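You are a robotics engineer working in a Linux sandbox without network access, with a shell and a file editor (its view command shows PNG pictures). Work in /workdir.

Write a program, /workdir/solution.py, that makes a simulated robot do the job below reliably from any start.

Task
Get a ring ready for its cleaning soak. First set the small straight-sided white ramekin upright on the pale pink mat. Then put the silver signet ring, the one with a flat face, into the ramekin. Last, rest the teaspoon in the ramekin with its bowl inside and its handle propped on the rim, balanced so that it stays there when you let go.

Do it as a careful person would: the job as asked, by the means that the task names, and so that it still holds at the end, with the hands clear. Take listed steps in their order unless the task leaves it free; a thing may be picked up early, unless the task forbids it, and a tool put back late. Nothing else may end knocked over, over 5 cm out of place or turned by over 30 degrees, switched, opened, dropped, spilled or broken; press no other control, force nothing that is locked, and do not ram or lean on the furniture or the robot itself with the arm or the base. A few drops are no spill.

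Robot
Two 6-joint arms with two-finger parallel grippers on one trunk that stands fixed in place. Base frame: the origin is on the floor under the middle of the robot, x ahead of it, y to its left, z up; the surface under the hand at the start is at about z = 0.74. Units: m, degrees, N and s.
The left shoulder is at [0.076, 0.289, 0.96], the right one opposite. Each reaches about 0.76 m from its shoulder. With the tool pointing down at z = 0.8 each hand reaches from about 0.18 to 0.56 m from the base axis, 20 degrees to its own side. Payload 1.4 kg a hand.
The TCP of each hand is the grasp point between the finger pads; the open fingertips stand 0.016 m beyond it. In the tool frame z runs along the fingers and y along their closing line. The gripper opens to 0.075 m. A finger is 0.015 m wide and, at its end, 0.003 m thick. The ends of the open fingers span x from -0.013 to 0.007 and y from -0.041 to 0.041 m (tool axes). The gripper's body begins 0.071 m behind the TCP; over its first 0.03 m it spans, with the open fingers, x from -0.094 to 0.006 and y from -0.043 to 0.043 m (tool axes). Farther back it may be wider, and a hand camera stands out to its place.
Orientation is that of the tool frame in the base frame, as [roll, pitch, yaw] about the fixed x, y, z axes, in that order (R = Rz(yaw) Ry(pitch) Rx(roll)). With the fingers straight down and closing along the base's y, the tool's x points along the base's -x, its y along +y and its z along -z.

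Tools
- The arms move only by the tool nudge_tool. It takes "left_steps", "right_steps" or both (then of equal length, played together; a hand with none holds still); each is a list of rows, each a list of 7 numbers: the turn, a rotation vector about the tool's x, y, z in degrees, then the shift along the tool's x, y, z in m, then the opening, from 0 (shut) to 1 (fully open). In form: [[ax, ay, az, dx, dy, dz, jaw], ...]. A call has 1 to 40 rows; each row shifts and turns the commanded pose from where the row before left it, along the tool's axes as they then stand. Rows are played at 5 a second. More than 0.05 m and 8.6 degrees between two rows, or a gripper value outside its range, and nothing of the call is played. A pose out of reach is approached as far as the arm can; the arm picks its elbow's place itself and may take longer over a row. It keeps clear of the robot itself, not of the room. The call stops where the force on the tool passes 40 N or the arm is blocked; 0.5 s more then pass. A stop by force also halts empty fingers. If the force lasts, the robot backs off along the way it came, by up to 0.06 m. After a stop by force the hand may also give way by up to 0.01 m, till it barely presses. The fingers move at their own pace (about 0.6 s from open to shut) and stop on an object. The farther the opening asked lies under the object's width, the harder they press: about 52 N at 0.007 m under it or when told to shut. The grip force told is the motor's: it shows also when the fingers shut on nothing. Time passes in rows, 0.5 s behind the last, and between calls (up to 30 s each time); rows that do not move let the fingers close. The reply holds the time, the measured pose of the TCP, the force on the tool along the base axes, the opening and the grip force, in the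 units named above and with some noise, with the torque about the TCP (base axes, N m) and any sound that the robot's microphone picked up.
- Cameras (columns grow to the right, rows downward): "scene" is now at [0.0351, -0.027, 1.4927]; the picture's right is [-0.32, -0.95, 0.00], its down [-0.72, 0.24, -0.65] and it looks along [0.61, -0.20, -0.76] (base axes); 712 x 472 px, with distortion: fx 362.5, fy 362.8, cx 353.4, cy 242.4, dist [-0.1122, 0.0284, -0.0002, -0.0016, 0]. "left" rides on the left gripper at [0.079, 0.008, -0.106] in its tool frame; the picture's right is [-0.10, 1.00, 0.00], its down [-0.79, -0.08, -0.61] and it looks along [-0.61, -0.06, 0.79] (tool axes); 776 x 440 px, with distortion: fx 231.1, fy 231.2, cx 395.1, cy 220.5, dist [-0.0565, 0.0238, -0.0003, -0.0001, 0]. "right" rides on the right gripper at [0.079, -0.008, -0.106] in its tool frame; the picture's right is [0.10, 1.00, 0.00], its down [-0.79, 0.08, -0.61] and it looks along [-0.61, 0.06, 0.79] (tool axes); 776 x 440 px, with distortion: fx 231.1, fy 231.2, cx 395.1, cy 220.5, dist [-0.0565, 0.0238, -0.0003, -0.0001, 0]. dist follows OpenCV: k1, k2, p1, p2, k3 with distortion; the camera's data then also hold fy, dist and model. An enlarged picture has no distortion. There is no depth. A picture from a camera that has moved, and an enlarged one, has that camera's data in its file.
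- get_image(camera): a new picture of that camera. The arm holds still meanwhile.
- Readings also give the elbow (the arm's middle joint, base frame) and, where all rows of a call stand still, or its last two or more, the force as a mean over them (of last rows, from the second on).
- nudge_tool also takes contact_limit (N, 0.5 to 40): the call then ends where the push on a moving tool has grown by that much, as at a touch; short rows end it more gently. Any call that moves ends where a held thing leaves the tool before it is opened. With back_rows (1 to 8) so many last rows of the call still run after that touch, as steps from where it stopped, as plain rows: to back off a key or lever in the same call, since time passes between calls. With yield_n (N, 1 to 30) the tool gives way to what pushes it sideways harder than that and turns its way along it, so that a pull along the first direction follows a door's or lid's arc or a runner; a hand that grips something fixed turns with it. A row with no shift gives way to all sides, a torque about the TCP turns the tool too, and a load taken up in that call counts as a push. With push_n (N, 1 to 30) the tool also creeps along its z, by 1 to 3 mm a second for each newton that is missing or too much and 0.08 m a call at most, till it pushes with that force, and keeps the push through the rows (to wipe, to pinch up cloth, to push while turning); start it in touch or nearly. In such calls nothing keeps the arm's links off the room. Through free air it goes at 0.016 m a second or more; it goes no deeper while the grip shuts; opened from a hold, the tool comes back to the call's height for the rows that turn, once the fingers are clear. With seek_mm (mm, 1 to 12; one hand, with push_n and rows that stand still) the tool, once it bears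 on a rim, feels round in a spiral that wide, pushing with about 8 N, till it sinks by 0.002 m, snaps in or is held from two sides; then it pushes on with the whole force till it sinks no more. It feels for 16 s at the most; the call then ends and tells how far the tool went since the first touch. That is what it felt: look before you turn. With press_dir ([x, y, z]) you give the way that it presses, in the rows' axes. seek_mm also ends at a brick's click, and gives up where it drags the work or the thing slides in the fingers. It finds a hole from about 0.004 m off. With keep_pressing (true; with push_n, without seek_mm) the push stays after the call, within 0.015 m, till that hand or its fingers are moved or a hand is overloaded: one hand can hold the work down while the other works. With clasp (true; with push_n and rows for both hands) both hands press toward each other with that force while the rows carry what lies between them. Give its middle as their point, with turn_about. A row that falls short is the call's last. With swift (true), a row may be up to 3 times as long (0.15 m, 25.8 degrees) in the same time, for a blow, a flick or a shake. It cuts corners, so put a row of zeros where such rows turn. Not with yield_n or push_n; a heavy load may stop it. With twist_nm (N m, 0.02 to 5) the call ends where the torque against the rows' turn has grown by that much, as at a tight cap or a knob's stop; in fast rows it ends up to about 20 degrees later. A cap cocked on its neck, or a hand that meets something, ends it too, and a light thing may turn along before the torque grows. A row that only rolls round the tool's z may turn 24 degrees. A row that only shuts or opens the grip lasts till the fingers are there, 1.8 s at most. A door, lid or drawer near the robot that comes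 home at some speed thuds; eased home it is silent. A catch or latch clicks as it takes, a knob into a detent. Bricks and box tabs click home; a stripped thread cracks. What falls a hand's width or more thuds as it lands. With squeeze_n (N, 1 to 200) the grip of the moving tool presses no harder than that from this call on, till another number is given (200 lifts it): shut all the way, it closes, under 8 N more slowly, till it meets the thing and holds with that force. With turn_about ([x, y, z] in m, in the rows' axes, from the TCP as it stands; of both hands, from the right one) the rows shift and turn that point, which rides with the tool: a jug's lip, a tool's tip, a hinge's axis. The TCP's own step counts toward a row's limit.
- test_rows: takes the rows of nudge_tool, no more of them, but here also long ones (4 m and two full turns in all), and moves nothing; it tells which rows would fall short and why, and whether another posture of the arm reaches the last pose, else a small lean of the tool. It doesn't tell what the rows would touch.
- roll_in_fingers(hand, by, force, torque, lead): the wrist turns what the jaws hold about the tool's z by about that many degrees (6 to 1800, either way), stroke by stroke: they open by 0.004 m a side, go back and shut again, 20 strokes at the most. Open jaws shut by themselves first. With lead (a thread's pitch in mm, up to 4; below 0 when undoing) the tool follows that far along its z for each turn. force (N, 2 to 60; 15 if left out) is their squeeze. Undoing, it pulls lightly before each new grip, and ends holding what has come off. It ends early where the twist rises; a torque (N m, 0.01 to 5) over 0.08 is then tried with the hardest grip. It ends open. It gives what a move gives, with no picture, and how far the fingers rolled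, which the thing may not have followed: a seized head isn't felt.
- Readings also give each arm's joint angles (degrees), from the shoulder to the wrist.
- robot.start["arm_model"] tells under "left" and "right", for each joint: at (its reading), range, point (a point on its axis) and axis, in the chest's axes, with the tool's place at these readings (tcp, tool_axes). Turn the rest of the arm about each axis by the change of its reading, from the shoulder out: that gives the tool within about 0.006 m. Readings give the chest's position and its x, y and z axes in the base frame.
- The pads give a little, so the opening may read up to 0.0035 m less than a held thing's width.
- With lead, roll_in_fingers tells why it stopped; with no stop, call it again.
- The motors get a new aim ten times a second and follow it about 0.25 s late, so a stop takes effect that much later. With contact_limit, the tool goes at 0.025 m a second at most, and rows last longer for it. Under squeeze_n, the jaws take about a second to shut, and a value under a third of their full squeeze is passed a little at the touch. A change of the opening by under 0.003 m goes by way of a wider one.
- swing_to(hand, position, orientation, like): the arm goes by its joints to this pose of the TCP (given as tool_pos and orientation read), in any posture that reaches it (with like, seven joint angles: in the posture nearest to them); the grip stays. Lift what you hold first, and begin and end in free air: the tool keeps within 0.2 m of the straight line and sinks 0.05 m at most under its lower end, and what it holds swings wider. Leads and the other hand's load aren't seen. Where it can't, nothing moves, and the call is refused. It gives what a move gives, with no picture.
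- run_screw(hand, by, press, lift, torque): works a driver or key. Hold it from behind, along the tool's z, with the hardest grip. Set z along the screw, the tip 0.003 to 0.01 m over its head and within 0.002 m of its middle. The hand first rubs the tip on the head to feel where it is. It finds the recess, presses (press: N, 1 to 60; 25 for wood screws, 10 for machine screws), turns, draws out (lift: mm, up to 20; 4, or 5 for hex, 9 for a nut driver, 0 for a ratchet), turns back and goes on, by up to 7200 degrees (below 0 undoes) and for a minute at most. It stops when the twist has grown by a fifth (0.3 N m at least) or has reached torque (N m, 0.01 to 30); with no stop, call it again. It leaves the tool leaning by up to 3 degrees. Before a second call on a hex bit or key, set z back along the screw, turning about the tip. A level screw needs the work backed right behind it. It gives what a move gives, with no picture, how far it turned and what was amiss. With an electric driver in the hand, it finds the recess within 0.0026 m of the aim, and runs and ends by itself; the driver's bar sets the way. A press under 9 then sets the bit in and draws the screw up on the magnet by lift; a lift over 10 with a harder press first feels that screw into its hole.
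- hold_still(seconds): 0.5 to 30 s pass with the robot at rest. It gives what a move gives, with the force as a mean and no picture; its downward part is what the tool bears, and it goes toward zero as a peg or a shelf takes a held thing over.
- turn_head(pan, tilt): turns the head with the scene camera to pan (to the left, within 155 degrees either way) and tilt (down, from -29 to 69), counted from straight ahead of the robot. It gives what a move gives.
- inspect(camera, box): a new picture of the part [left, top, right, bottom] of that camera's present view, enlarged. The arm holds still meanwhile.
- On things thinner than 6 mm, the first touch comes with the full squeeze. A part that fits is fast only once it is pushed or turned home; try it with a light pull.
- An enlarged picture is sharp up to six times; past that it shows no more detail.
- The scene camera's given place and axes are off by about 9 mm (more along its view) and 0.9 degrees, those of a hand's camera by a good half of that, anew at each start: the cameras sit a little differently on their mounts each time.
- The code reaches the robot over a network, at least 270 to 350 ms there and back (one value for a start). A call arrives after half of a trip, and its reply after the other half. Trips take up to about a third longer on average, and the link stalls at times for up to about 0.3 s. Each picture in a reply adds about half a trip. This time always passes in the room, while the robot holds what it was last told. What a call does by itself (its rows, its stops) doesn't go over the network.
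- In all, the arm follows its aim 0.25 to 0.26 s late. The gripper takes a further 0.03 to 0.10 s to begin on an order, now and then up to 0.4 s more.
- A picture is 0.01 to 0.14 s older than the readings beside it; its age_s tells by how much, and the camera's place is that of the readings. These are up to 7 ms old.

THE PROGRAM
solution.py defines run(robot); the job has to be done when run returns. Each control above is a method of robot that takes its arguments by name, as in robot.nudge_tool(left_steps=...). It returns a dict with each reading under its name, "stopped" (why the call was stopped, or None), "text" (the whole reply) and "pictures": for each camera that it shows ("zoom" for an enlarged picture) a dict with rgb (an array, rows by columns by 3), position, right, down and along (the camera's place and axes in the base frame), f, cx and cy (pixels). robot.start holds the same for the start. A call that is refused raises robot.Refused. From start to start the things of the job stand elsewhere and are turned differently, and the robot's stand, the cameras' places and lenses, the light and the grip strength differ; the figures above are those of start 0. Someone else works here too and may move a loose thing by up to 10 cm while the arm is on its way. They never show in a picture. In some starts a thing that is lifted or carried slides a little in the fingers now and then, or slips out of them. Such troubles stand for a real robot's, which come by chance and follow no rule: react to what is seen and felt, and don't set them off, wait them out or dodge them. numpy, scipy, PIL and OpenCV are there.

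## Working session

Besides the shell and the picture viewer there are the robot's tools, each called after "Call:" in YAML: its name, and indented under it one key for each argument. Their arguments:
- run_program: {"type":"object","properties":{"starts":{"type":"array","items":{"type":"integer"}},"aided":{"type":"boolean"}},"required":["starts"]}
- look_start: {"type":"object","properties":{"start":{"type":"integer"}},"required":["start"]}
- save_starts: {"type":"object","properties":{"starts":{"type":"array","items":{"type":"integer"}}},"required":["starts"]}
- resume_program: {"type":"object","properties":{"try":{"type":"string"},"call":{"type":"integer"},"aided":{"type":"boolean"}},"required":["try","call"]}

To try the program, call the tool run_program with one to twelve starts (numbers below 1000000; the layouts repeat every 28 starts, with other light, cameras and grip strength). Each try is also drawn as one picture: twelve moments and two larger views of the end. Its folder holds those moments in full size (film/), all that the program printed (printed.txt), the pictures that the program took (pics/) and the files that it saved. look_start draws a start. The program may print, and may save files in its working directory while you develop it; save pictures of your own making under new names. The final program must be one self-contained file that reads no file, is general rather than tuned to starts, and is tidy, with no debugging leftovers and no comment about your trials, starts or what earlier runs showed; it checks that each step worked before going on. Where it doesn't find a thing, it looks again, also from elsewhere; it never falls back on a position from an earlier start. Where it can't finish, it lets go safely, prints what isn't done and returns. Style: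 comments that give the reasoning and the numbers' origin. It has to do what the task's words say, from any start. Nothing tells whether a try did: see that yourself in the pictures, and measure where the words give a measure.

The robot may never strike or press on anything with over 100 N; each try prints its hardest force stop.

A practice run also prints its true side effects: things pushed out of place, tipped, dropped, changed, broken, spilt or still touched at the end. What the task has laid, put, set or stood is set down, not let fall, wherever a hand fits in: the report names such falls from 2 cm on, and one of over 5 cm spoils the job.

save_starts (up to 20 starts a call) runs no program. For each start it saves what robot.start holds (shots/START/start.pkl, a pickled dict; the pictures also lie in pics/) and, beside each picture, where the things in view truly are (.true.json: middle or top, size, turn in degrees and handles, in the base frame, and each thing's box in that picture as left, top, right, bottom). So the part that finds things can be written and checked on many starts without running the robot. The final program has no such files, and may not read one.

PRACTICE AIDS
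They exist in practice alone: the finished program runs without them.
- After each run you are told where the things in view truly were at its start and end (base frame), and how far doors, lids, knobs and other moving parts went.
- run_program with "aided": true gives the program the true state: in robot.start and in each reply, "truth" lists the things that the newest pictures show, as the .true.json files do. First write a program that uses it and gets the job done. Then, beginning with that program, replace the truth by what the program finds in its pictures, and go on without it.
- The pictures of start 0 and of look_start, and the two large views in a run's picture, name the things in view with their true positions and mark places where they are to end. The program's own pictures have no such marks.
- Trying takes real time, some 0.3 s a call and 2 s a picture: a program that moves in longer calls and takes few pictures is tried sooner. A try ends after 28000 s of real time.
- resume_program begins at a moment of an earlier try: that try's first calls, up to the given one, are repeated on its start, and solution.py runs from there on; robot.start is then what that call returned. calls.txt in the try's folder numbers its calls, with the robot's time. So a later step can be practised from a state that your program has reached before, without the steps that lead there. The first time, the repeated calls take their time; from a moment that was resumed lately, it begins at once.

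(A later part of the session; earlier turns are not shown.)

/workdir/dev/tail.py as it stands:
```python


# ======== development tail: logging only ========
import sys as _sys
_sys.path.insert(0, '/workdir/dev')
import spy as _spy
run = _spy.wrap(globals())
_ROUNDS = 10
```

```bash
cd /workdir; ls; ls runs | tail -30; wc -l src/*.py; cat build.sh
```

```text
build.sh
dev
pics
runs
shots
solution.py
src
start0
tools_truth.py
v
003_start3
004_start3
004_start31
005_start3
005_start31
005_start59
006_start3
007_start4
007_start9
008_start9
009_start9
010_start15
011_start15
012_start15
013_start15
014_start0
014_start26
014_start6
014_start9
015_start6
016_start21
016_start24
016_start3
016_start5
016_start6
016_start9
  156 src/a_head.py
  209 src/b_eyes.py
  191 src/c_arm.py
   86 src/d_bench.py
  437 src/e_job.py
 1079 total
cd /workdir/src; cat a_head.py b_eyes.py c_arm.py d_bench.py e_job.py > /workdir/dev/prog.py
if [ "$1" = final ]; then cp /workdir/dev/prog.py /workdir/solution.py; else cat /workdir/dev/prog.py /workdir/dev/tail.py > /workdir/solution.py; fi
```

```bash
cd /workdir; cat src/a_head.py src/b_eyes.py
```

```text
"""Ramekin onto the pink mat, signet ring into it, teaspoon propped on its rim.

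The program goes round one loop: park the arms, survey the bench with the head camera,
and do the first step that the survey shows to be undone. A slip or a thing that has been
moved merely ends the present round, and the last round is the check of the finished job.

The arms' readings are some millimetres and degrees off, so the two mats serve as
landmarks: each hand picture is fitted to their edges, which tells where that hand truly is.

Units are m and degrees. A pose is [x, y, z, heading, tilt, lean] in the base frame.
A hand's pose is that of the point between its fingertips. With all angles at zero the
fingers point down, close along y and have their camera on the -x side; tilt swings the
fingertips away from the camera's side, and lean lowers one finger against the other.
"""
from collections import namedtuple
from itertools import product

import cv2
import numpy as np
from scipy.ndimage import distance_transform_edt, map_coordinates, maximum_filter
from scipy.optimize import least_squares
from scipy.spatial.transform import Rotation


class Setback(Exception):
    """A step did not go as planned, and the bench has to be looked at afresh."""


# ---------------------------------------------------------------- geometry

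def turn(vector):
    """Rotation matrix of a rotation vector."""
    return Rotation.from_rotvec(vector, degrees=True).as_matrix()


def turn_vector(matrix):
    return Rotation.from_matrix(matrix).as_rotvec(degrees=True)


def wrap(angle):
    return (angle + 180) % 360 - 180


def bearing(offset):
    return np.degrees(np.arctan2(offset[..., 1], offset[..., 0]))


def apart(a, b):
    """Distance as seen from above."""
    return np.linalg.norm(np.asarray(a)[..., :2] - np.asarray(b)[..., :2], axis=-1)


def grid(*values):
    """All combinations of the values given for each coordinate, one to a row."""
    return np.array(list(product(*map(np.atleast_1d, values))), float)


def frame(pose):
    """Rotation matrices of poses. Like the next four, it takes arrays of poses too."""
    angles = np.reshape(pose, (-1, 6))[:, [3, 5, 4]] * [1, 1, -1]
    matrices = Rotation.from_euler('ZXY', angles, degrees=True).as_matrix()
    return matrices.reshape(*np.shape(pose)[:-1], 3, 3)


def as_pose(position, matrix):
    angles = Rotation.from_matrix(matrix.reshape(-1, 3, 3)).as_euler('ZXY', degrees=True)
    return np.concatenate([position, (angles[:, [0, 2, 1]] * [1, -1, 1]).reshape(position.shape)], -1)


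def compose(a, b):
    """Pose b, given in the frame of pose a, in the base frame."""
    return as_pose(a[..., :3] + (frame(a) @ b[..., :3, None])[..., 0], frame(a) @ frame(b))


def invert(pose):
    back = frame(pose).swapaxes(-1, -2)
    return as_pose(-(back @ pose[..., :3, None])[..., 0], back)


def place(pose, points):
    """Points, given in the frame of a pose, in the base frame."""
    moved = points.reshape(-1, 3) @ frame(pose).swapaxes(-1, -2) + pose[..., None, :3]
    return moved.reshape(pose.shape[:-1] + points.shape)


def raised(pose, height):
    return pose + np.array([0, 0, height, 0, 0, 0])


def edges(corners, step):
    """Points along a line of corners, each paired with one just ahead to give its direction.

    Outlines run counter-clockwise as the camera sees them.
    """
    corners, pairs = np.asarray(corners, float), []
    for a, b in zip(corners, corners[1:]):
        length = np.linalg.norm(b - a)
        count = max(1, round(length / step))
        at = a + np.outer((np.arange(count) + 0.5) / count, b - a)
        pairs.append(np.stack([at, at + 1e-4 * (b - a) / length], 1))
    return np.concatenate(pairs)


def circle(radius, z, count):
    angle = np.linspace(0, 2 * np.pi, count + 1)
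    return edges(np.c_[radius * np.cos(angle), radius * np.sin(angle), np.full(count + 1, z)], 1)


# ---------------------------------------------------------------- measures
# Sizes of the things and of the fingers were measured in calibrated close-up pictures.

TABLE, MAT = 0.740, 0.744                       # heights of the bench top and of the mats' tops
MAT_SIZES = np.array([[0.360, 0.245], [0.325, 0.275]])                      # blue, pink
MAT_OUTLINES = [edges([(x, y, 0), (-x, y, 0), (-x, -y, 0), (x, -y, 0), (x, y, 0)], 0.006) for x, y in MAT_SIZES / 2]
RIM, FLOOR = 0.035, 0.008                       # the ramekin's rim and floor above its foot
RIM_INSIDE, RIM_OUTSIDE, FLOOR_RADIUS = 0.032, 0.037, 0.030

# A finger, by height above its end: its thickness, and how far its slanting back edge
# reaches in x. Its straight front edge stands at x = FRONT.
FINGER = np.array([[0.000, 0.0025, 0.005], [0.015, 0.005, 0.014], [0.027, 0.0072, 0.023],
                   [0.040, 0.0126, 0.036], [0.055, 0.019, 0.057], [0.087, 0.030, 0.095]])
FRONT = -0.006
FULL_OPENING = 0.075
CAMERA_BOX = grid([-0.105, -0.055], [-0.03, 0.03], [0.10, 0.15])
TIP = np.array([0.001, 0.0, 0.016])             # between the fingertips, in the tool frame
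DOWN = np.diag([-1.0, 1.0, -1.0])               # the tool frame at zero angles


def finger_corners(opening):
    """Corners of the fingers' cross-sections in the hand's frame, as [finger, level, corner]."""
    return np.array([[[(x, side * (opening / 2 + out), up) for x in (FRONT, back) for out in (0, thick)]
                      for up, thick, back in FINGER] for side in (-1, 1)])


# The teaspoon as it lies, from the bowl's tip to the handle's end: x from the middle of
# the bowl, half the width, and the height of the edge.
SPOON_PROFILE = np.array([
    [-0.023, 0.002, 0.0075], [-0.019, 0.0072, 0.008], [-0.010, 0.012, 0.009], [0.001, 0.014, 0.010],
    [0.011, 0.0127, 0.011], [0.018, 0.009, 0.0115], [0.023, 0.003, 0.012], [0.034, 0.002, 0.012],
    [0.046, 0.0024, 0.0105], [0.066, 0.003, 0.006], [0.086, 0.004, 0.003], [0.108, 0.0043, 0.002],
    [0.114, 0.003, 0.003], [0.116, 0.000, 0.003]])


def spoon_edges(profile):
    return np.concatenate([edges(profile * [1, -1, 1], 0.003), edges(profile[::-1], 0.003)])


# parts: pieces of the outline that must all be seen, each with the way that brightness
#     steps outward across it (0 where it may go either way, as on mirror-like metal)
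# level: height of the first part; round: whether every heading looks the same
# least: the score that a search takes for it, between its own (0.6 to 0.85) and clutter's
Shape = namedtuple('Shape', 'parts level round least')
RAMEKIN_SHAPE = Shape([(circle(RIM_INSIDE, 0.034, 60), 1), (circle(RIM_OUTSIDE, 0.034, 60), 0)], 0.034, True, 0.45)
RING_SHAPE = Shape([(circle(0.0122, 0.003, 40), 0), (circle(0.009, 0.003, 32), 0)], 0.003, True, 0.55)
SPOON_SHAPE = Shape([(spoon_edges(SPOON_PROFILE[:7]), 0), (spoon_edges(SPOON_PROFILE[6:]), 0)], 0.010, False, 0.55)
HELD_SPOON_SHAPE = SPOON_SHAPE._replace(parts=[(spoon_edges(SPOON_PROFILE[:9]), 0)])     # bowl and neck


# ---------------------------------------------------------------- pictures

def sample(image, pixels):
    return map_coordinates(image, [pixels[..., 1], pixels[..., 0]], order=1, cval=np.nan)


class View:
    """A picture with its camera. Fits correct position and axes; clear is 0 behind the fingers."""

    def __init__(self, picture):
        self.rgb = np.asarray(picture['rgb'], np.float32)
        self.clear = np.ones(self.rgb.shape[:2], np.float32)
        self.position = np.array(picture['position'], float)
        axes = np.column_stack([picture['right'], picture['down'], picture['along']])
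        self.axes = Rotation.from_matrix(axes).as_matrix()
        self.focal = np.array([picture['f'], picture.get('fy', picture['f'])])
        self.middle = np.array([picture['cx'], picture['cy']])
        self.distortion = picture.get('dist', np.zeros(5))

    def project(self, points, position=None, axes=None):
        """Pixels of points, optionally for another place of the camera (OpenCV's lens model)."""
        if position is None:
            position, axes = self.position, self.axes
        ray = (points - position) @ axes
        x, y = np.moveaxis(ray[..., :2] / np.maximum(ray[..., 2:], 0.01), -1, 0)
        k1, k2, p1, p2, k3 = self.distortion
        r = x * x + y * y
        radial = 1 + r * (k1 + r * (k2 + r * k3))
        bent = [x * radial + 2 * p1 * x * y + p2 * (r + 2 * x * x),
                y * radial + 2 * p2 * x * y + p1 * (r + 2 * y * y)]
        return np.stack(bent, -1) * self.focal + self.middle

    def warmth(self):
        """log(red / blue), which shadows leave alone; nan on dark things, which are no surface.

        The blue mat reads about -0.2, the pink one 0.07 and wood 0.5, give or take 0.15 of cast.
        """
        rgb = cv2.GaussianBlur(self.rgb, (0, 0), 0.7) + 8
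        return np.where(rgb.max(2) > 95, np.log(rgb[..., 0] / rgb[..., 2]), np.nan)

    def resample(self, image, points, outside):
        pixels = np.clip(self.project(points), -9, 9999).astype(np.float32)
        return cv2.remap(image, pixels, None, cv2.INTER_LINEAR, borderValue=outside)


def fit_edges(image, outline, doubt, spans, accept):
    """The parameters that lay outline(parameters) on edges where the image rises outward.

    Each round looks for the edges within a shorter span (pixels) across the outline.
    doubt is how far off each parameter may be; what the picture leaves open stays at zero.
    accept(inside, outside) sorts out edges of other things. Also returns which points fit.
    """
    found = np.zeros(len(doubt))
    for span in spans:
        at, ahead = outline(found * doubt).swapaxes(0, 1)
        normal = (ahead - at)[:, ::-1] * [-1, 1]
        normal /= np.linalg.norm(normal, axis=1, keepdims=True) + 1e-12
        offsets = np.arange(-span - 3, span + 3.1, 0.25)
        values = sample(image, at[:, None] + offsets[:, None] * normal[:, None])
        rise = np.where(accept(values[:, :-24], values[:, 24:]), values[:, 15:-9] - values[:, 9:-15], 0)
        rise = np.nan_to_num(rise)
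        seen = rise.max(1) > 0.05
        edge = at + offsets[12:-12][rise.argmax(1), None] * normal

        def misfit(x):
            return ((outline(x * doubt)[:, 0] - edge) * normal).sum(1)

        # Neighbouring points err together, so the prior counts as much as several of them.
        scale = max(span / 6, 0.6)
        found = least_squares(lambda x: np.r_[misfit(x)[seen], 2 * x], found, f_scale=scale,
                              loss='soft_l1' if span > 15 else 'cauchy', diff_step=1e-4).x
    return found * doubt, seen & (np.abs(misfit(found)) < 1)


def fit_mats(view, scene, doubt, spans):
    """Fit scene(parameters) = (camera position, camera axes, outline of the mats) to the picture."""
    def outline(x):
        position, axes, points = scene(x)
        # Where a mat's side faces the camera, its colour ends at the foot of that side.
        facing = np.cross(position - points[:, 0], points[:, 1] - points[:, 0])[:, 2] > 0
        return view.project(points - facing[:, None, None] * [0, 0, MAT - TABLE], position, axes)

    return fit_edges(view.warmth(), outline, np.array(doubt), spans,
                     lambda mat, wood: (wood > 0.2) & (mat < 0.28) & (wood - mat > 0.17))


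def square(centre, half, pixel, z):
    """Points of a level square, as [index along x, index along y]."""
    steps = np.arange(-half, half, pixel)
    x, y = np.meshgrid(centre[0] + steps, centre[1] + steps, indexing='ij')
    return np.stack([x, y, np.full_like(x, z)], -1)


def guess_mats(view):
    """Rough poses of the mats: rectangles of their sizes that are cooler than the wood around."""
    pixel = 0.004
    points = square([0.3, 0.0], 0.7, pixel, MAT)
    warm = np.clip(np.nan_to_num(view.resample(view.warmth(), points, np.nan) - 0.28), -0.5, 0.2)
    window, mats = square([0, 0], 60.5 * pixel, pixel, 0) + [pixel / 2, pixel / 2, 0], []
    for size in MAT_SIZES:
        best = (-np.inf, None)
        for heading in range(0, 180, 3):
            beyond = beyond_mat(np.array([0, 0, 0, heading, 0, 0.0]), size, window)
            band = np.sign(beyond) * (np.abs(beyond) < 0.016)
            score = cv2.filter2D(warm, -1, band / np.abs(band).sum(), borderType=cv2.BORDER_CONSTANT)
            if score.max() > best[0]:
                best = (score.max(), np.r_[points.reshape(-1, 3)[score.argmax()], heading, 0, 0])
        mats.append(best[1])
        # The blue mat stands out most and is found first; blanked, it leaves the pink one.
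        warm[beyond_mat(best[1], size, points) < 0.004] = 0
    return np.array(mats)


def beyond_mat(mat, size, points):
    """How far points lie outside a mat; negative on it."""
    return (np.abs(((points - mat[:3]) @ frame(mat))[..., :2]) - size / 2).max(-1)


class Chart:
    """Part of a picture redrawn from above, for matching outlines by their direction.

    Directions, unlike shades, are the same under any light and on mirror-like metal.
    Places and directions in the chart are complex numbers x + iy.
    """
    PIXEL = 0.0008

    def __init__(self, view, centre, half, z):
        self.eye, self.z = view.position, z
        self.points = square(centre, half, self.PIXEL, z)
        self.seen = cv2.erode(view.resample(view.clear, self.points, 0), np.ones((5, 5))) > 0.99
        self.seen[[0, -1]] = self.seen[:, [0, -1]] = False
        light = cv2.GaussianBlur(np.log(view.resample(view.rgb, self.points, 0) + 20), (0, 0), 0.7)
        slope = np.gradient(light, axis=0) + 1j * np.gradient(light, axis=1)
        # Slopes well under 4 % a pixel are grain and soft shadow, and hardly count.
        power = (np.abs(slope) ** 2).sum(2) + 3 * 0.04 ** 2
        self.rising = self.seen * slope.sum(2) / np.sqrt(3 * power)
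        self.crossing = self.seen * (slope ** 2).sum(2) / power

    def flatten(self, points, z):
        """Where the rays to these points cross the level z."""
        ray = points - self.eye
        at = self.eye + ray * (z - self.eye[2]) / ray[..., 2:]
        return at[..., 0] + 1j * at[..., 1]

    def trace(self, outline):
        """Pixel indices and outward normals of an outline."""
        at = (self.flatten(outline, self.z) - complex(*self.points[0, 0, :2])) / self.PIXEL
        normal = 1j * (at[..., 0] - at[..., 1])
        index = [np.clip(np.rint(part), 0, len(self.seen) - 1).astype(int)
                 for part in (at[..., 0].real, at[..., 0].imag)]
        return tuple(index), normal / np.abs(normal)

    def score(self, shape, poses, ramekin=None):
        """How well the shape fits at each pose: 0 for nothing, 1 for a perfect outline.

        Given a ramekin, the shape is taken to be in it, partly hidden by its wall.
        """
        total = 1
        for outline, sign in shape.parts:
            outline = place(poses, outline)
            index, normal = self.trace(outline)
            seen = self.seen[index]
            if ramekin is not None:
                rim = ramekin[2] + RIM
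                through = np.abs(self.flatten(outline[..., 0, :], rim) - complex(*ramekin[:2]))
                seen = seen & ((through < RIM_INSIDE - 0.002) | (outline[..., 0, 2] > rim - 0.002))
            agree = sign * self.rising[index] / normal if sign else self.crossing[index] / normal ** 2
            mean = (agree.real * seen).sum(-1) / np.maximum(seen.sum(-1), 0.5 * seen.shape[-1])
            total = total * np.maximum(mean, 0)
        return total ** (1 / len(shape.parts))

    def best(self, shape, poses, ramekin=None):
        """The best of the poses, and its score."""
        scores = self.score(shape, poses, ramekin)
        return poses[scores.argmax()], scores.max()

    def refine(self, shape, poses, ramekin=None):
        """The best pose at or near the given ones, and its score."""
        nearby = grid(range(-2, 3), range(-2, 3), 0, 0 if shape.round else range(-2, 3), 0, 0)
        for step in (1, 0.5, 0.25):
            poses = self.best(shape, poses, ramekin)[0] + step * nearby * [0.001, 0.001, 0, 1, 0, 0]
        return self.best(shape, poses, ramekin)

    def near(self, shape, pose, reach, ramekin=None):
        """The best fit within reach of a pose, and within 12 degrees of its heading."""
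        steps = np.arange(-reach, reach + 1e-4, 0.0015)
        return self.refine(shape, pose + grid(steps, steps, 0, 0 if shape.round else range(-12, 13, 3), 0, 0),
                           ramekin)

    def anywhere(self, shape, allowed):
        """Fits of a thing that lies flat, best first. Its first part alone points out where to try."""
        outline, sign = shape.parts[0]
        middle, hits = len(self.seen) // 2, 0
        for heading in [0] if shape.round else range(0, 180, 20):
            pose = raised(np.r_[self.points[middle, middle], heading, 0, 0], -shape.level)
            (i, j), normal = self.trace(place(pose, outline))
            kernel = np.zeros((101, 101), complex)
            np.add.at(kernel, (i - middle + 50, j - middle + 50), sign * normal if sign else normal ** 2)
            field = self.rising if sign else self.crossing
            hits = np.maximum(hits, sum(cv2.filter2D(part(field).astype(np.float32), -1, part(kernel))
                                        for part in (np.real, np.imag)))
        peaks = (hits == maximum_filter(hits, 15)) & (hits > 0)
        spots = self.points[peaks][np.argsort(-hits[peaks])] - [0, 0, shape.level]
        steps = [-0.002, 0, 0.002]
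        tries = grid(steps, steps, 0, 0 if shape.round else range(0, 360, 3), 0, 0)
        fits = [self.refine(shape, np.r_[spot, 0, 0, 0] + tries) for spot in spots[allowed(spots)][:20]]
        return sorted(fits, key=lambda fit: -fit[1])
```

```bash
cd /workdir; cat src/c_arm.py src/d_bench.py
```

```text
# ---------------------------------------------------------------- arms

class Arm:
    """One arm. Its poses are true ones: the readings, corrected by shift and skew."""
    JOINTS = [0, 1, 3, 4, 5, 6]                 # of the seven readings; the third never moves

    def __init__(self, robot, side):
        self.robot, self.side = robot, side
        model = robot.start['arm_model'][side]
        chest, origin = np.array(robot.start['chest axes']).T, np.array(robot.start['chest position'])
        self.zero, self.limits = (np.array(model[key])[self.JOINTS] for key in ('at', 'range'))
        self.pivots = np.array(model['point'])[self.JOINTS] @ chest.T + origin
        self.hinges = np.array(model['axis'])[self.JOINTS] @ chest.T
        self.hinges /= np.linalg.norm(self.hinges, axis=1, keepdims=True)
        self.shoulder = self.pivots[0]
        self.tool_zero = Rotation.from_matrix(chest @ np.array(model['tool_axes']).T).as_matrix()
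        self.tip_zero = chest @ model['tcp'] + origin + self.tool_zero @ TIP
        self.shift, self.skew = np.zeros(3), np.eye(3)
        self.jaw, self.located = FULL_OPENING, False
        self.read(robot.start)
        self.aim = (self.tip, self.tool)
        # The camera's place and axes in the hand's frame, as told; calibrate() corrects the place.
        view, hand = View(robot.start['pictures'][side]), self.tool @ DOWN
        self.lens, self.lens_axes = (view.position - self.tip) @ hand, hand.T @ view.axes
        self.lens_error, self.calibrated = np.zeros(3), False
        self.calibrate(view)

    def read(self, reply):
        self.tool = Rotation.from_euler('xyz', reply[self.side + '_orientation'], degrees=True).as_matrix()
        self.tip = reply[self.side + '_tool_pos'] + self.tool @ TIP
        self.opening = reply[self.side + '_gripper_width']

    @property
    def pose(self):
        return self.unwind(as_pose(self.tip + self.shift, self.skew @ self.tool @ DOWN))

    def unwind(self, poses):
        """Poses with the heading counted from the way that the arm points, as the wrist turns."""
        poses = np.array(poses, float)
        outward = bearing(poses[..., :3] - self.shoulder)
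        poses[..., 3] = outward + wrap(poses[..., 3] - outward)
        return poses

    def forward(self, angles):
        """For rows of joint angles: the tips, the tool frames, and the joints' pivots and axes."""
        matrix, offset = np.tile(np.eye(3), (len(angles), 1, 1)), np.zeros((len(angles), 3))
        pivots, hinges = [], []
        for pivot, hinge, angle in zip(self.pivots, self.hinges, (angles - self.zero).T):
            pivots.append(matrix @ pivot + offset)
            hinges.append(matrix @ hinge)
            matrix = matrix @ turn(np.outer(angle, hinge))
            offset = pivots[-1] - matrix @ pivot
        return (matrix @ self.tip_zero + offset, matrix @ self.tool_zero,
                np.stack(pivots, 1), np.stack(hinges, 1))

    def inverse(self, poses):
        """Joint angles for rows of poses, and by how much each pose is missed.

        Damped least squares, led there from the first posture so that elbow and wrist never flip.
        A radian of error counts as 0.2 m, the length of the hand.
        """
        angles, home = np.tile(self.zero, (len(poses), 1)), np.r_[self.tip_zero, 0, 0, 0]
        for share in np.minimum(np.arange(1, 21) / 10, 1):
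            goal = home + (self.unwind(poses) - home) * share
            tips, tools, pivots, hinges = self.forward(angles)
            twist = turn_vector(self.skew.T @ frame(goal) @ DOWN @ tools.swapaxes(1, 2))
            error = np.hstack([goal[:, :3] - self.shift - tips, 0.2 * np.radians(twist)])
            effect = np.concatenate([np.cross(hinges, tips[:, None] - pivots), 0.2 * hinges], 2)
            step = np.linalg.solve(effect @ effect.swapaxes(1, 2) + 2e-4 * np.eye(6), effect @ error[..., None])
            angles = np.clip(angles + np.clip(np.degrees(step[..., 0]), -20, 20), *self.limits.T)
        return angles, np.linalg.norm(error, axis=1)

    def play(self, aims, **options):
        """Command a row for each aim, which is a (tip, tool frame) as the readings would give it."""
        rows = []
        for (last_tip, last_tool), (tip, tool) in zip([self.aim, *aims], aims):
            shift = (tip - tool @ TIP - last_tip + last_tool @ TIP) @ last_tool
            rows.append(np.r_[turn_vector(last_tool.T @ tool), shift, min(1, self.jaw / FULL_OPENING)].tolist())
        reply = self.robot.nudge_tool(**{self.side + '_steps': rows}, **options)
        self.read(reply)
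        self.aim = aims[-1]
        if reply['stopped'] or 'out of reach' in reply['text']:
            self.aim = (self.tip, self.tool)    # a call that ends early leaves the command there
            raise Setback(f"the {self.side} arm stopped ({reply['stopped'] or 'out of reach'})")

    def grip(self, opening, **options):
        self.jaw = opening
        self.play([self.aim], **options)

    def nudge(self, offset):
        self.play([(self.aim[0] + offset, self.aim[1])])

    def move(self, *goals, step=0.02):
        """Go through the poses in straight lines, by at most step and 6 degrees a row."""
        path = [self.pose]
        for goal in self.unwind(goals):
            way = goal - path[-1]
            count = int(np.ceil(max(np.linalg.norm(way[:3]) / step, np.abs(way[3:]).sum() / 6, 1)))
            path += list(path[-1] + np.outer(np.arange(1, count + 1) / count, way))
        path = np.array(path)

        # Friction leaves each joint behind its aim, by the angles below as measured on
        # slow sweeps; the shoulder's grows with its load. Aiming that much further in the
        # way that each joint last turned cuts the error at rest from about 10 mm to 2.
        angles = self.inverse(path)[0]
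        lag = np.tile([0.22, 0.25, 0.33, 0.35, 0.33, 0.28], (len(path), 1))
        lag[:, 1] += 0.85 * np.abs(np.sin(np.radians(angles[:, 1])))
        sense = np.zeros_like(angles)
        for k in range(1, len(path)):
            sense[k] = np.clip(sense[k - 1] + (angles[k] - angles[k - 1]) / 0.15, -1, 1)
        plain, ahead = self.forward(angles), self.forward(angles + sense * lag)
        tips = path[:, :3] - self.shift + ahead[0] - plain[0]
        tools = ahead[1] @ plain[1].swapaxes(1, 2) @ self.skew.T @ frame(path) @ DOWN
        aims = list(zip(tips, tools))
        for first in range(1, len(aims), 40):
            self.play(aims[first:first + 40])

    def swing(self, goal):
        """Go to a pose on a spiral round the shoulder, which a straight line might graze."""
        ends = self.unwind([self.pose, goal])
        way = np.linspace(*ends, 6)
        offsets = ends[:, :3] - self.shoulder
        radius, angle = np.linspace(*apart(ends, self.shoulder), 6), np.radians(np.linspace(*bearing(offsets), 6))
        way[:, :2] = self.shoulder[:2] + radius[:, None] * np.c_[np.cos(angle), np.sin(angle)]
        self.move(*way[1:], step=0.035)

    def settle(self, pose):
        """Work off what friction has left of the sideways error, down to 1.5 mm."""
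        for _ in range(3):
            if apart(self.pose, pose) > 0.0015:
                self.nudge(np.r_[(pose - self.pose)[:2], 0].clip(-0.006, 0.006))

    def touch_down(self, pose):
        """Go down to a pose at which something should bear on a surface, and on until it does.

        A hand that bears stops following its aim. The soft arm presses with about 1 N per mm.
        """
        self.move(raised(pose, 0.012), raised(pose, 0.006), step=0.007)
        self.settle(pose)
        self.nudge([0, 0, min(pose[2] - self.pose[2], -0.003)])
        for _ in range(4):
            height = self.tip[2]
            self.nudge([0, 0, -0.003])
            if height - self.tip[2] < 0.001:
                break

    def calibrate(self, view):
        """Find where the camera truly sits, from the dark fingers' outline in its picture."""
        pieces = []
        for finger, sense in zip(finger_corners(self.opening), (-1, 1)):
            # Down the outer front edge, across the tip, and up the inner back edge.
            corners = np.r_[finger[3::-1, 1], finger[0, :1], finger[:2, 2]][::sense]
            pieces += [edges(corners, 0.001)] + 3 * [edges(finger[0, 1::-1][::sense], 0.0008)]
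        outline = np.concatenate(pieces)
        brightness = np.log(cv2.GaussianBlur(view.rgb.max(2), (0, 0), 0.7) + 60)
        error, fitting = fit_edges(brightness, lambda x: view.project(outline, self.lens + x, self.lens_axes),
                                   np.full(3, 0.02), (18, 10, 5, 2),
                                   lambda finger, around: around - finger > 0.3)
        if fitting.mean() > 0.6:
            self.lens_error, self.calibrated = error, True

    def locate(self, view, landmarks):
        """Correct the arm's readings by the landmarks, if any, and with them the picture's camera."""
        hand = view.axes @ self.lens_axes.T
        tip, lens = view.position - hand @ self.lens, self.lens + self.lens_error

        def scene(x):
            true_hand = turn(x[3:]) @ self.skew @ hand
            return tip + self.shift + x[:3] + true_hand @ lens, true_hand @ self.lens_axes, landmarks

        if landmarks is not None:
            # The first fit meets the whole error of the readings, later ones its change with posture.
            doubt, spans = ((0.005, 1.5), (20, 10, 4, 2)) if self.located else ((0.02, 5), (40, 25, 10, 4, 2))
            change, fitting = fit_mats(view, scene, np.repeat(doubt, 3), spans)
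            if fitting.sum() > 40:      # a quarter of a metre of edge
                self.shift, self.skew = self.shift + change[:3], turn(change[3:]) @ self.skew
                self.located = True
        view.position, view.axes, _ = scene(np.zeros(6))

    def look(self, landmarks=None):
        """A picture of the hand's camera. Given the landmarks, it also locates the arm anew."""
        view = View(self.robot.get_image(camera=self.side)['pictures'][self.side])
        if not self.calibrated and self.opening > 0.04:
            self.calibrate(view)
        self.locate(view, landmarks)
        for finger in view.project(finger_corners(self.opening), self.lens + self.lens_error, self.lens_axes):
            for piece in np.concatenate([finger[:-1], finger[1:]], 1):
                cv2.fillConvexPoly(view.clear, cv2.convexHull(np.rint(piece).astype(np.int32)), 0)
        return view


# ---------------------------------------------------------------- the bench

class Bench:
    """What the head camera shows at one time: the mats, the clutter, and close-ups on demand."""
    PIXEL, HALF, CENTRE = 0.002, 0.7, np.array([0.3, 0.0])      # the maps cover both arms' reach

    def __init__(self, robot):
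        self.robot, self.tiles = robot, {}
        self.view = view = View(robot.get_image(camera='scene')['pictures']['scene'])
        self.told_axes, rough = view.axes, guess_mats(view)

        # The mats' known sizes also tell the camera's height and slant. What is left of its
        # error only shifts the whole bench, and the arms' own corrections take that up.
        def mats(x):
            return rough + x[:6].reshape(2, 3) @ np.eye(6)[[0, 1, 3]]

        def scene(x):
            return (view.position + [0, 0, x[6]], turn([x[7], x[8], 0]) @ self.told_axes,
                    np.concatenate([place(*pair) for pair in zip(mats(x), MAT_OUTLINES)]))

        change, fitting = fit_mats(view, scene, [0.05, 0.05, 10] * 2 + [0.03, 3, 3], (10, 5, 3, 2))
        view.position, view.axes, outline = scene(change)
        # A mat may reach under the robot's plate, so only edges really seen serve as landmarks.
        self.mats, self.landmarks = mats(change), outline[fitting]
        self.trusted = fitting.sum() > 230      # of 400 points; one mat alone gives at most 200
        self.map_clutter()

    def map_clutter(self):
        """Map the low things on the mats (rulers, small parts) and the high ones round them."""
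        self.points = square(self.CENTRE, self.HALF, self.PIXEL, MAT)
        warmth = self.view.resample(self.view.warmth(), self.points, np.nan)
        beyond = np.array([beyond_mat(*pair, self.points) for pair in zip(self.mats, MAT_SIZES)])
        self.on_mat = beyond.min(0) < 0.006
        odd = np.isnan(warmth)
        for on_it in beyond < -0.005:
            odd |= on_it & (np.abs(warmth - np.median(warmth[on_it & ~odd])) > 0.12)
        rgb = cv2.GaussianBlur(self.view.resample(self.view.rgb, self.points, 0), (0, 0), 0.7)
        self.low = self.on_mat & (odd | (np.hypot(*np.gradient(np.log(rgb.sum(2) + 60))) > 0.03))
        # Wood has grain and seams of its own, so on it only a loss of yellow counts: clear
        # boxes and brown stands keep about half of it, the palest planks three quarters.
        yellow = rgb[..., :2].mean(2) - rgb[..., 2]
        dull = (yellow < 0.68 * np.median(yellow[~self.on_mat & (beyond.min(0) < 0.03)])).astype(np.uint8)
        self.high = ~self.on_mat & (cv2.morphologyEx(dull, cv2.MORPH_OPEN, np.ones((3, 3))) > 0)

    def clearances(self, outline, ramekin):
        """Functions that tell how far points are from any clutter, and from high clutter.

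        The thing with this outline and the ramekin are no clutter.
        """
        own = np.zeros_like(self.low)
        own[self.index(outline)] = True
        others = (distance_transform_edt(~own) * self.PIXEL > 0.011) & (apart(self.points, ramekin) > 0.055)
        high = self.high & others
        rooms = [distance_transform_edt(~taken) * self.PIXEL for taken in (high | self.low & others, high)]
        return [lambda points, room=room: room[self.index(points)] for room in rooms]

    def index(self, points):
        index = np.rint((points[..., :2] - self.points[0, 0, :2]) / self.PIXEL).astype(int)
        return tuple(np.moveaxis(np.clip(index, 0, len(self.points) - 1), -1, 0))

    def off_mats(self, points):
        return np.min([beyond_mat(*pair, points) for pair in zip(self.mats, MAT_SIZES)], 0)

    def level(self, point):
        return MAT if self.off_mats(point[:3]) < 0 else TABLE

    def close_up(self, spot, times):
        """An enlarged picture round a spot."""
        key = (*np.round(spot[:2], 3), times)
        if key not in self.tiles:
            whole = np.array(self.view.rgb.shape[1::-1])
            size = whole // times
            corner = np.clip(self.view.project(spot[:3]) - size / 2, 0, whole - size).astype(int)
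            box = np.r_[corner, corner + size].tolist()
            view = View(self.robot.inspect(camera='scene', box=box)['pictures']['zoom'])
            view.position, view.axes = self.view.position, self.view.axes @ self.told_axes.T @ view.axes
            self.tiles[key] = view
        return self.tiles[key]

    def spots(self, first):
        """Middles for threefold close-ups, each about 0.35 by 0.5 m, outward from the first."""
        spots = grid([0.3, 0.48, 0.66], np.arange(-0.6, 0.61, 0.3), MAT)
        spots = spots[(self.off_mats(spots) < 0.32) & (apart(spots, first) > 0.05)]
        return [first, *spots[np.argsort(apart(spots, first))]]
```

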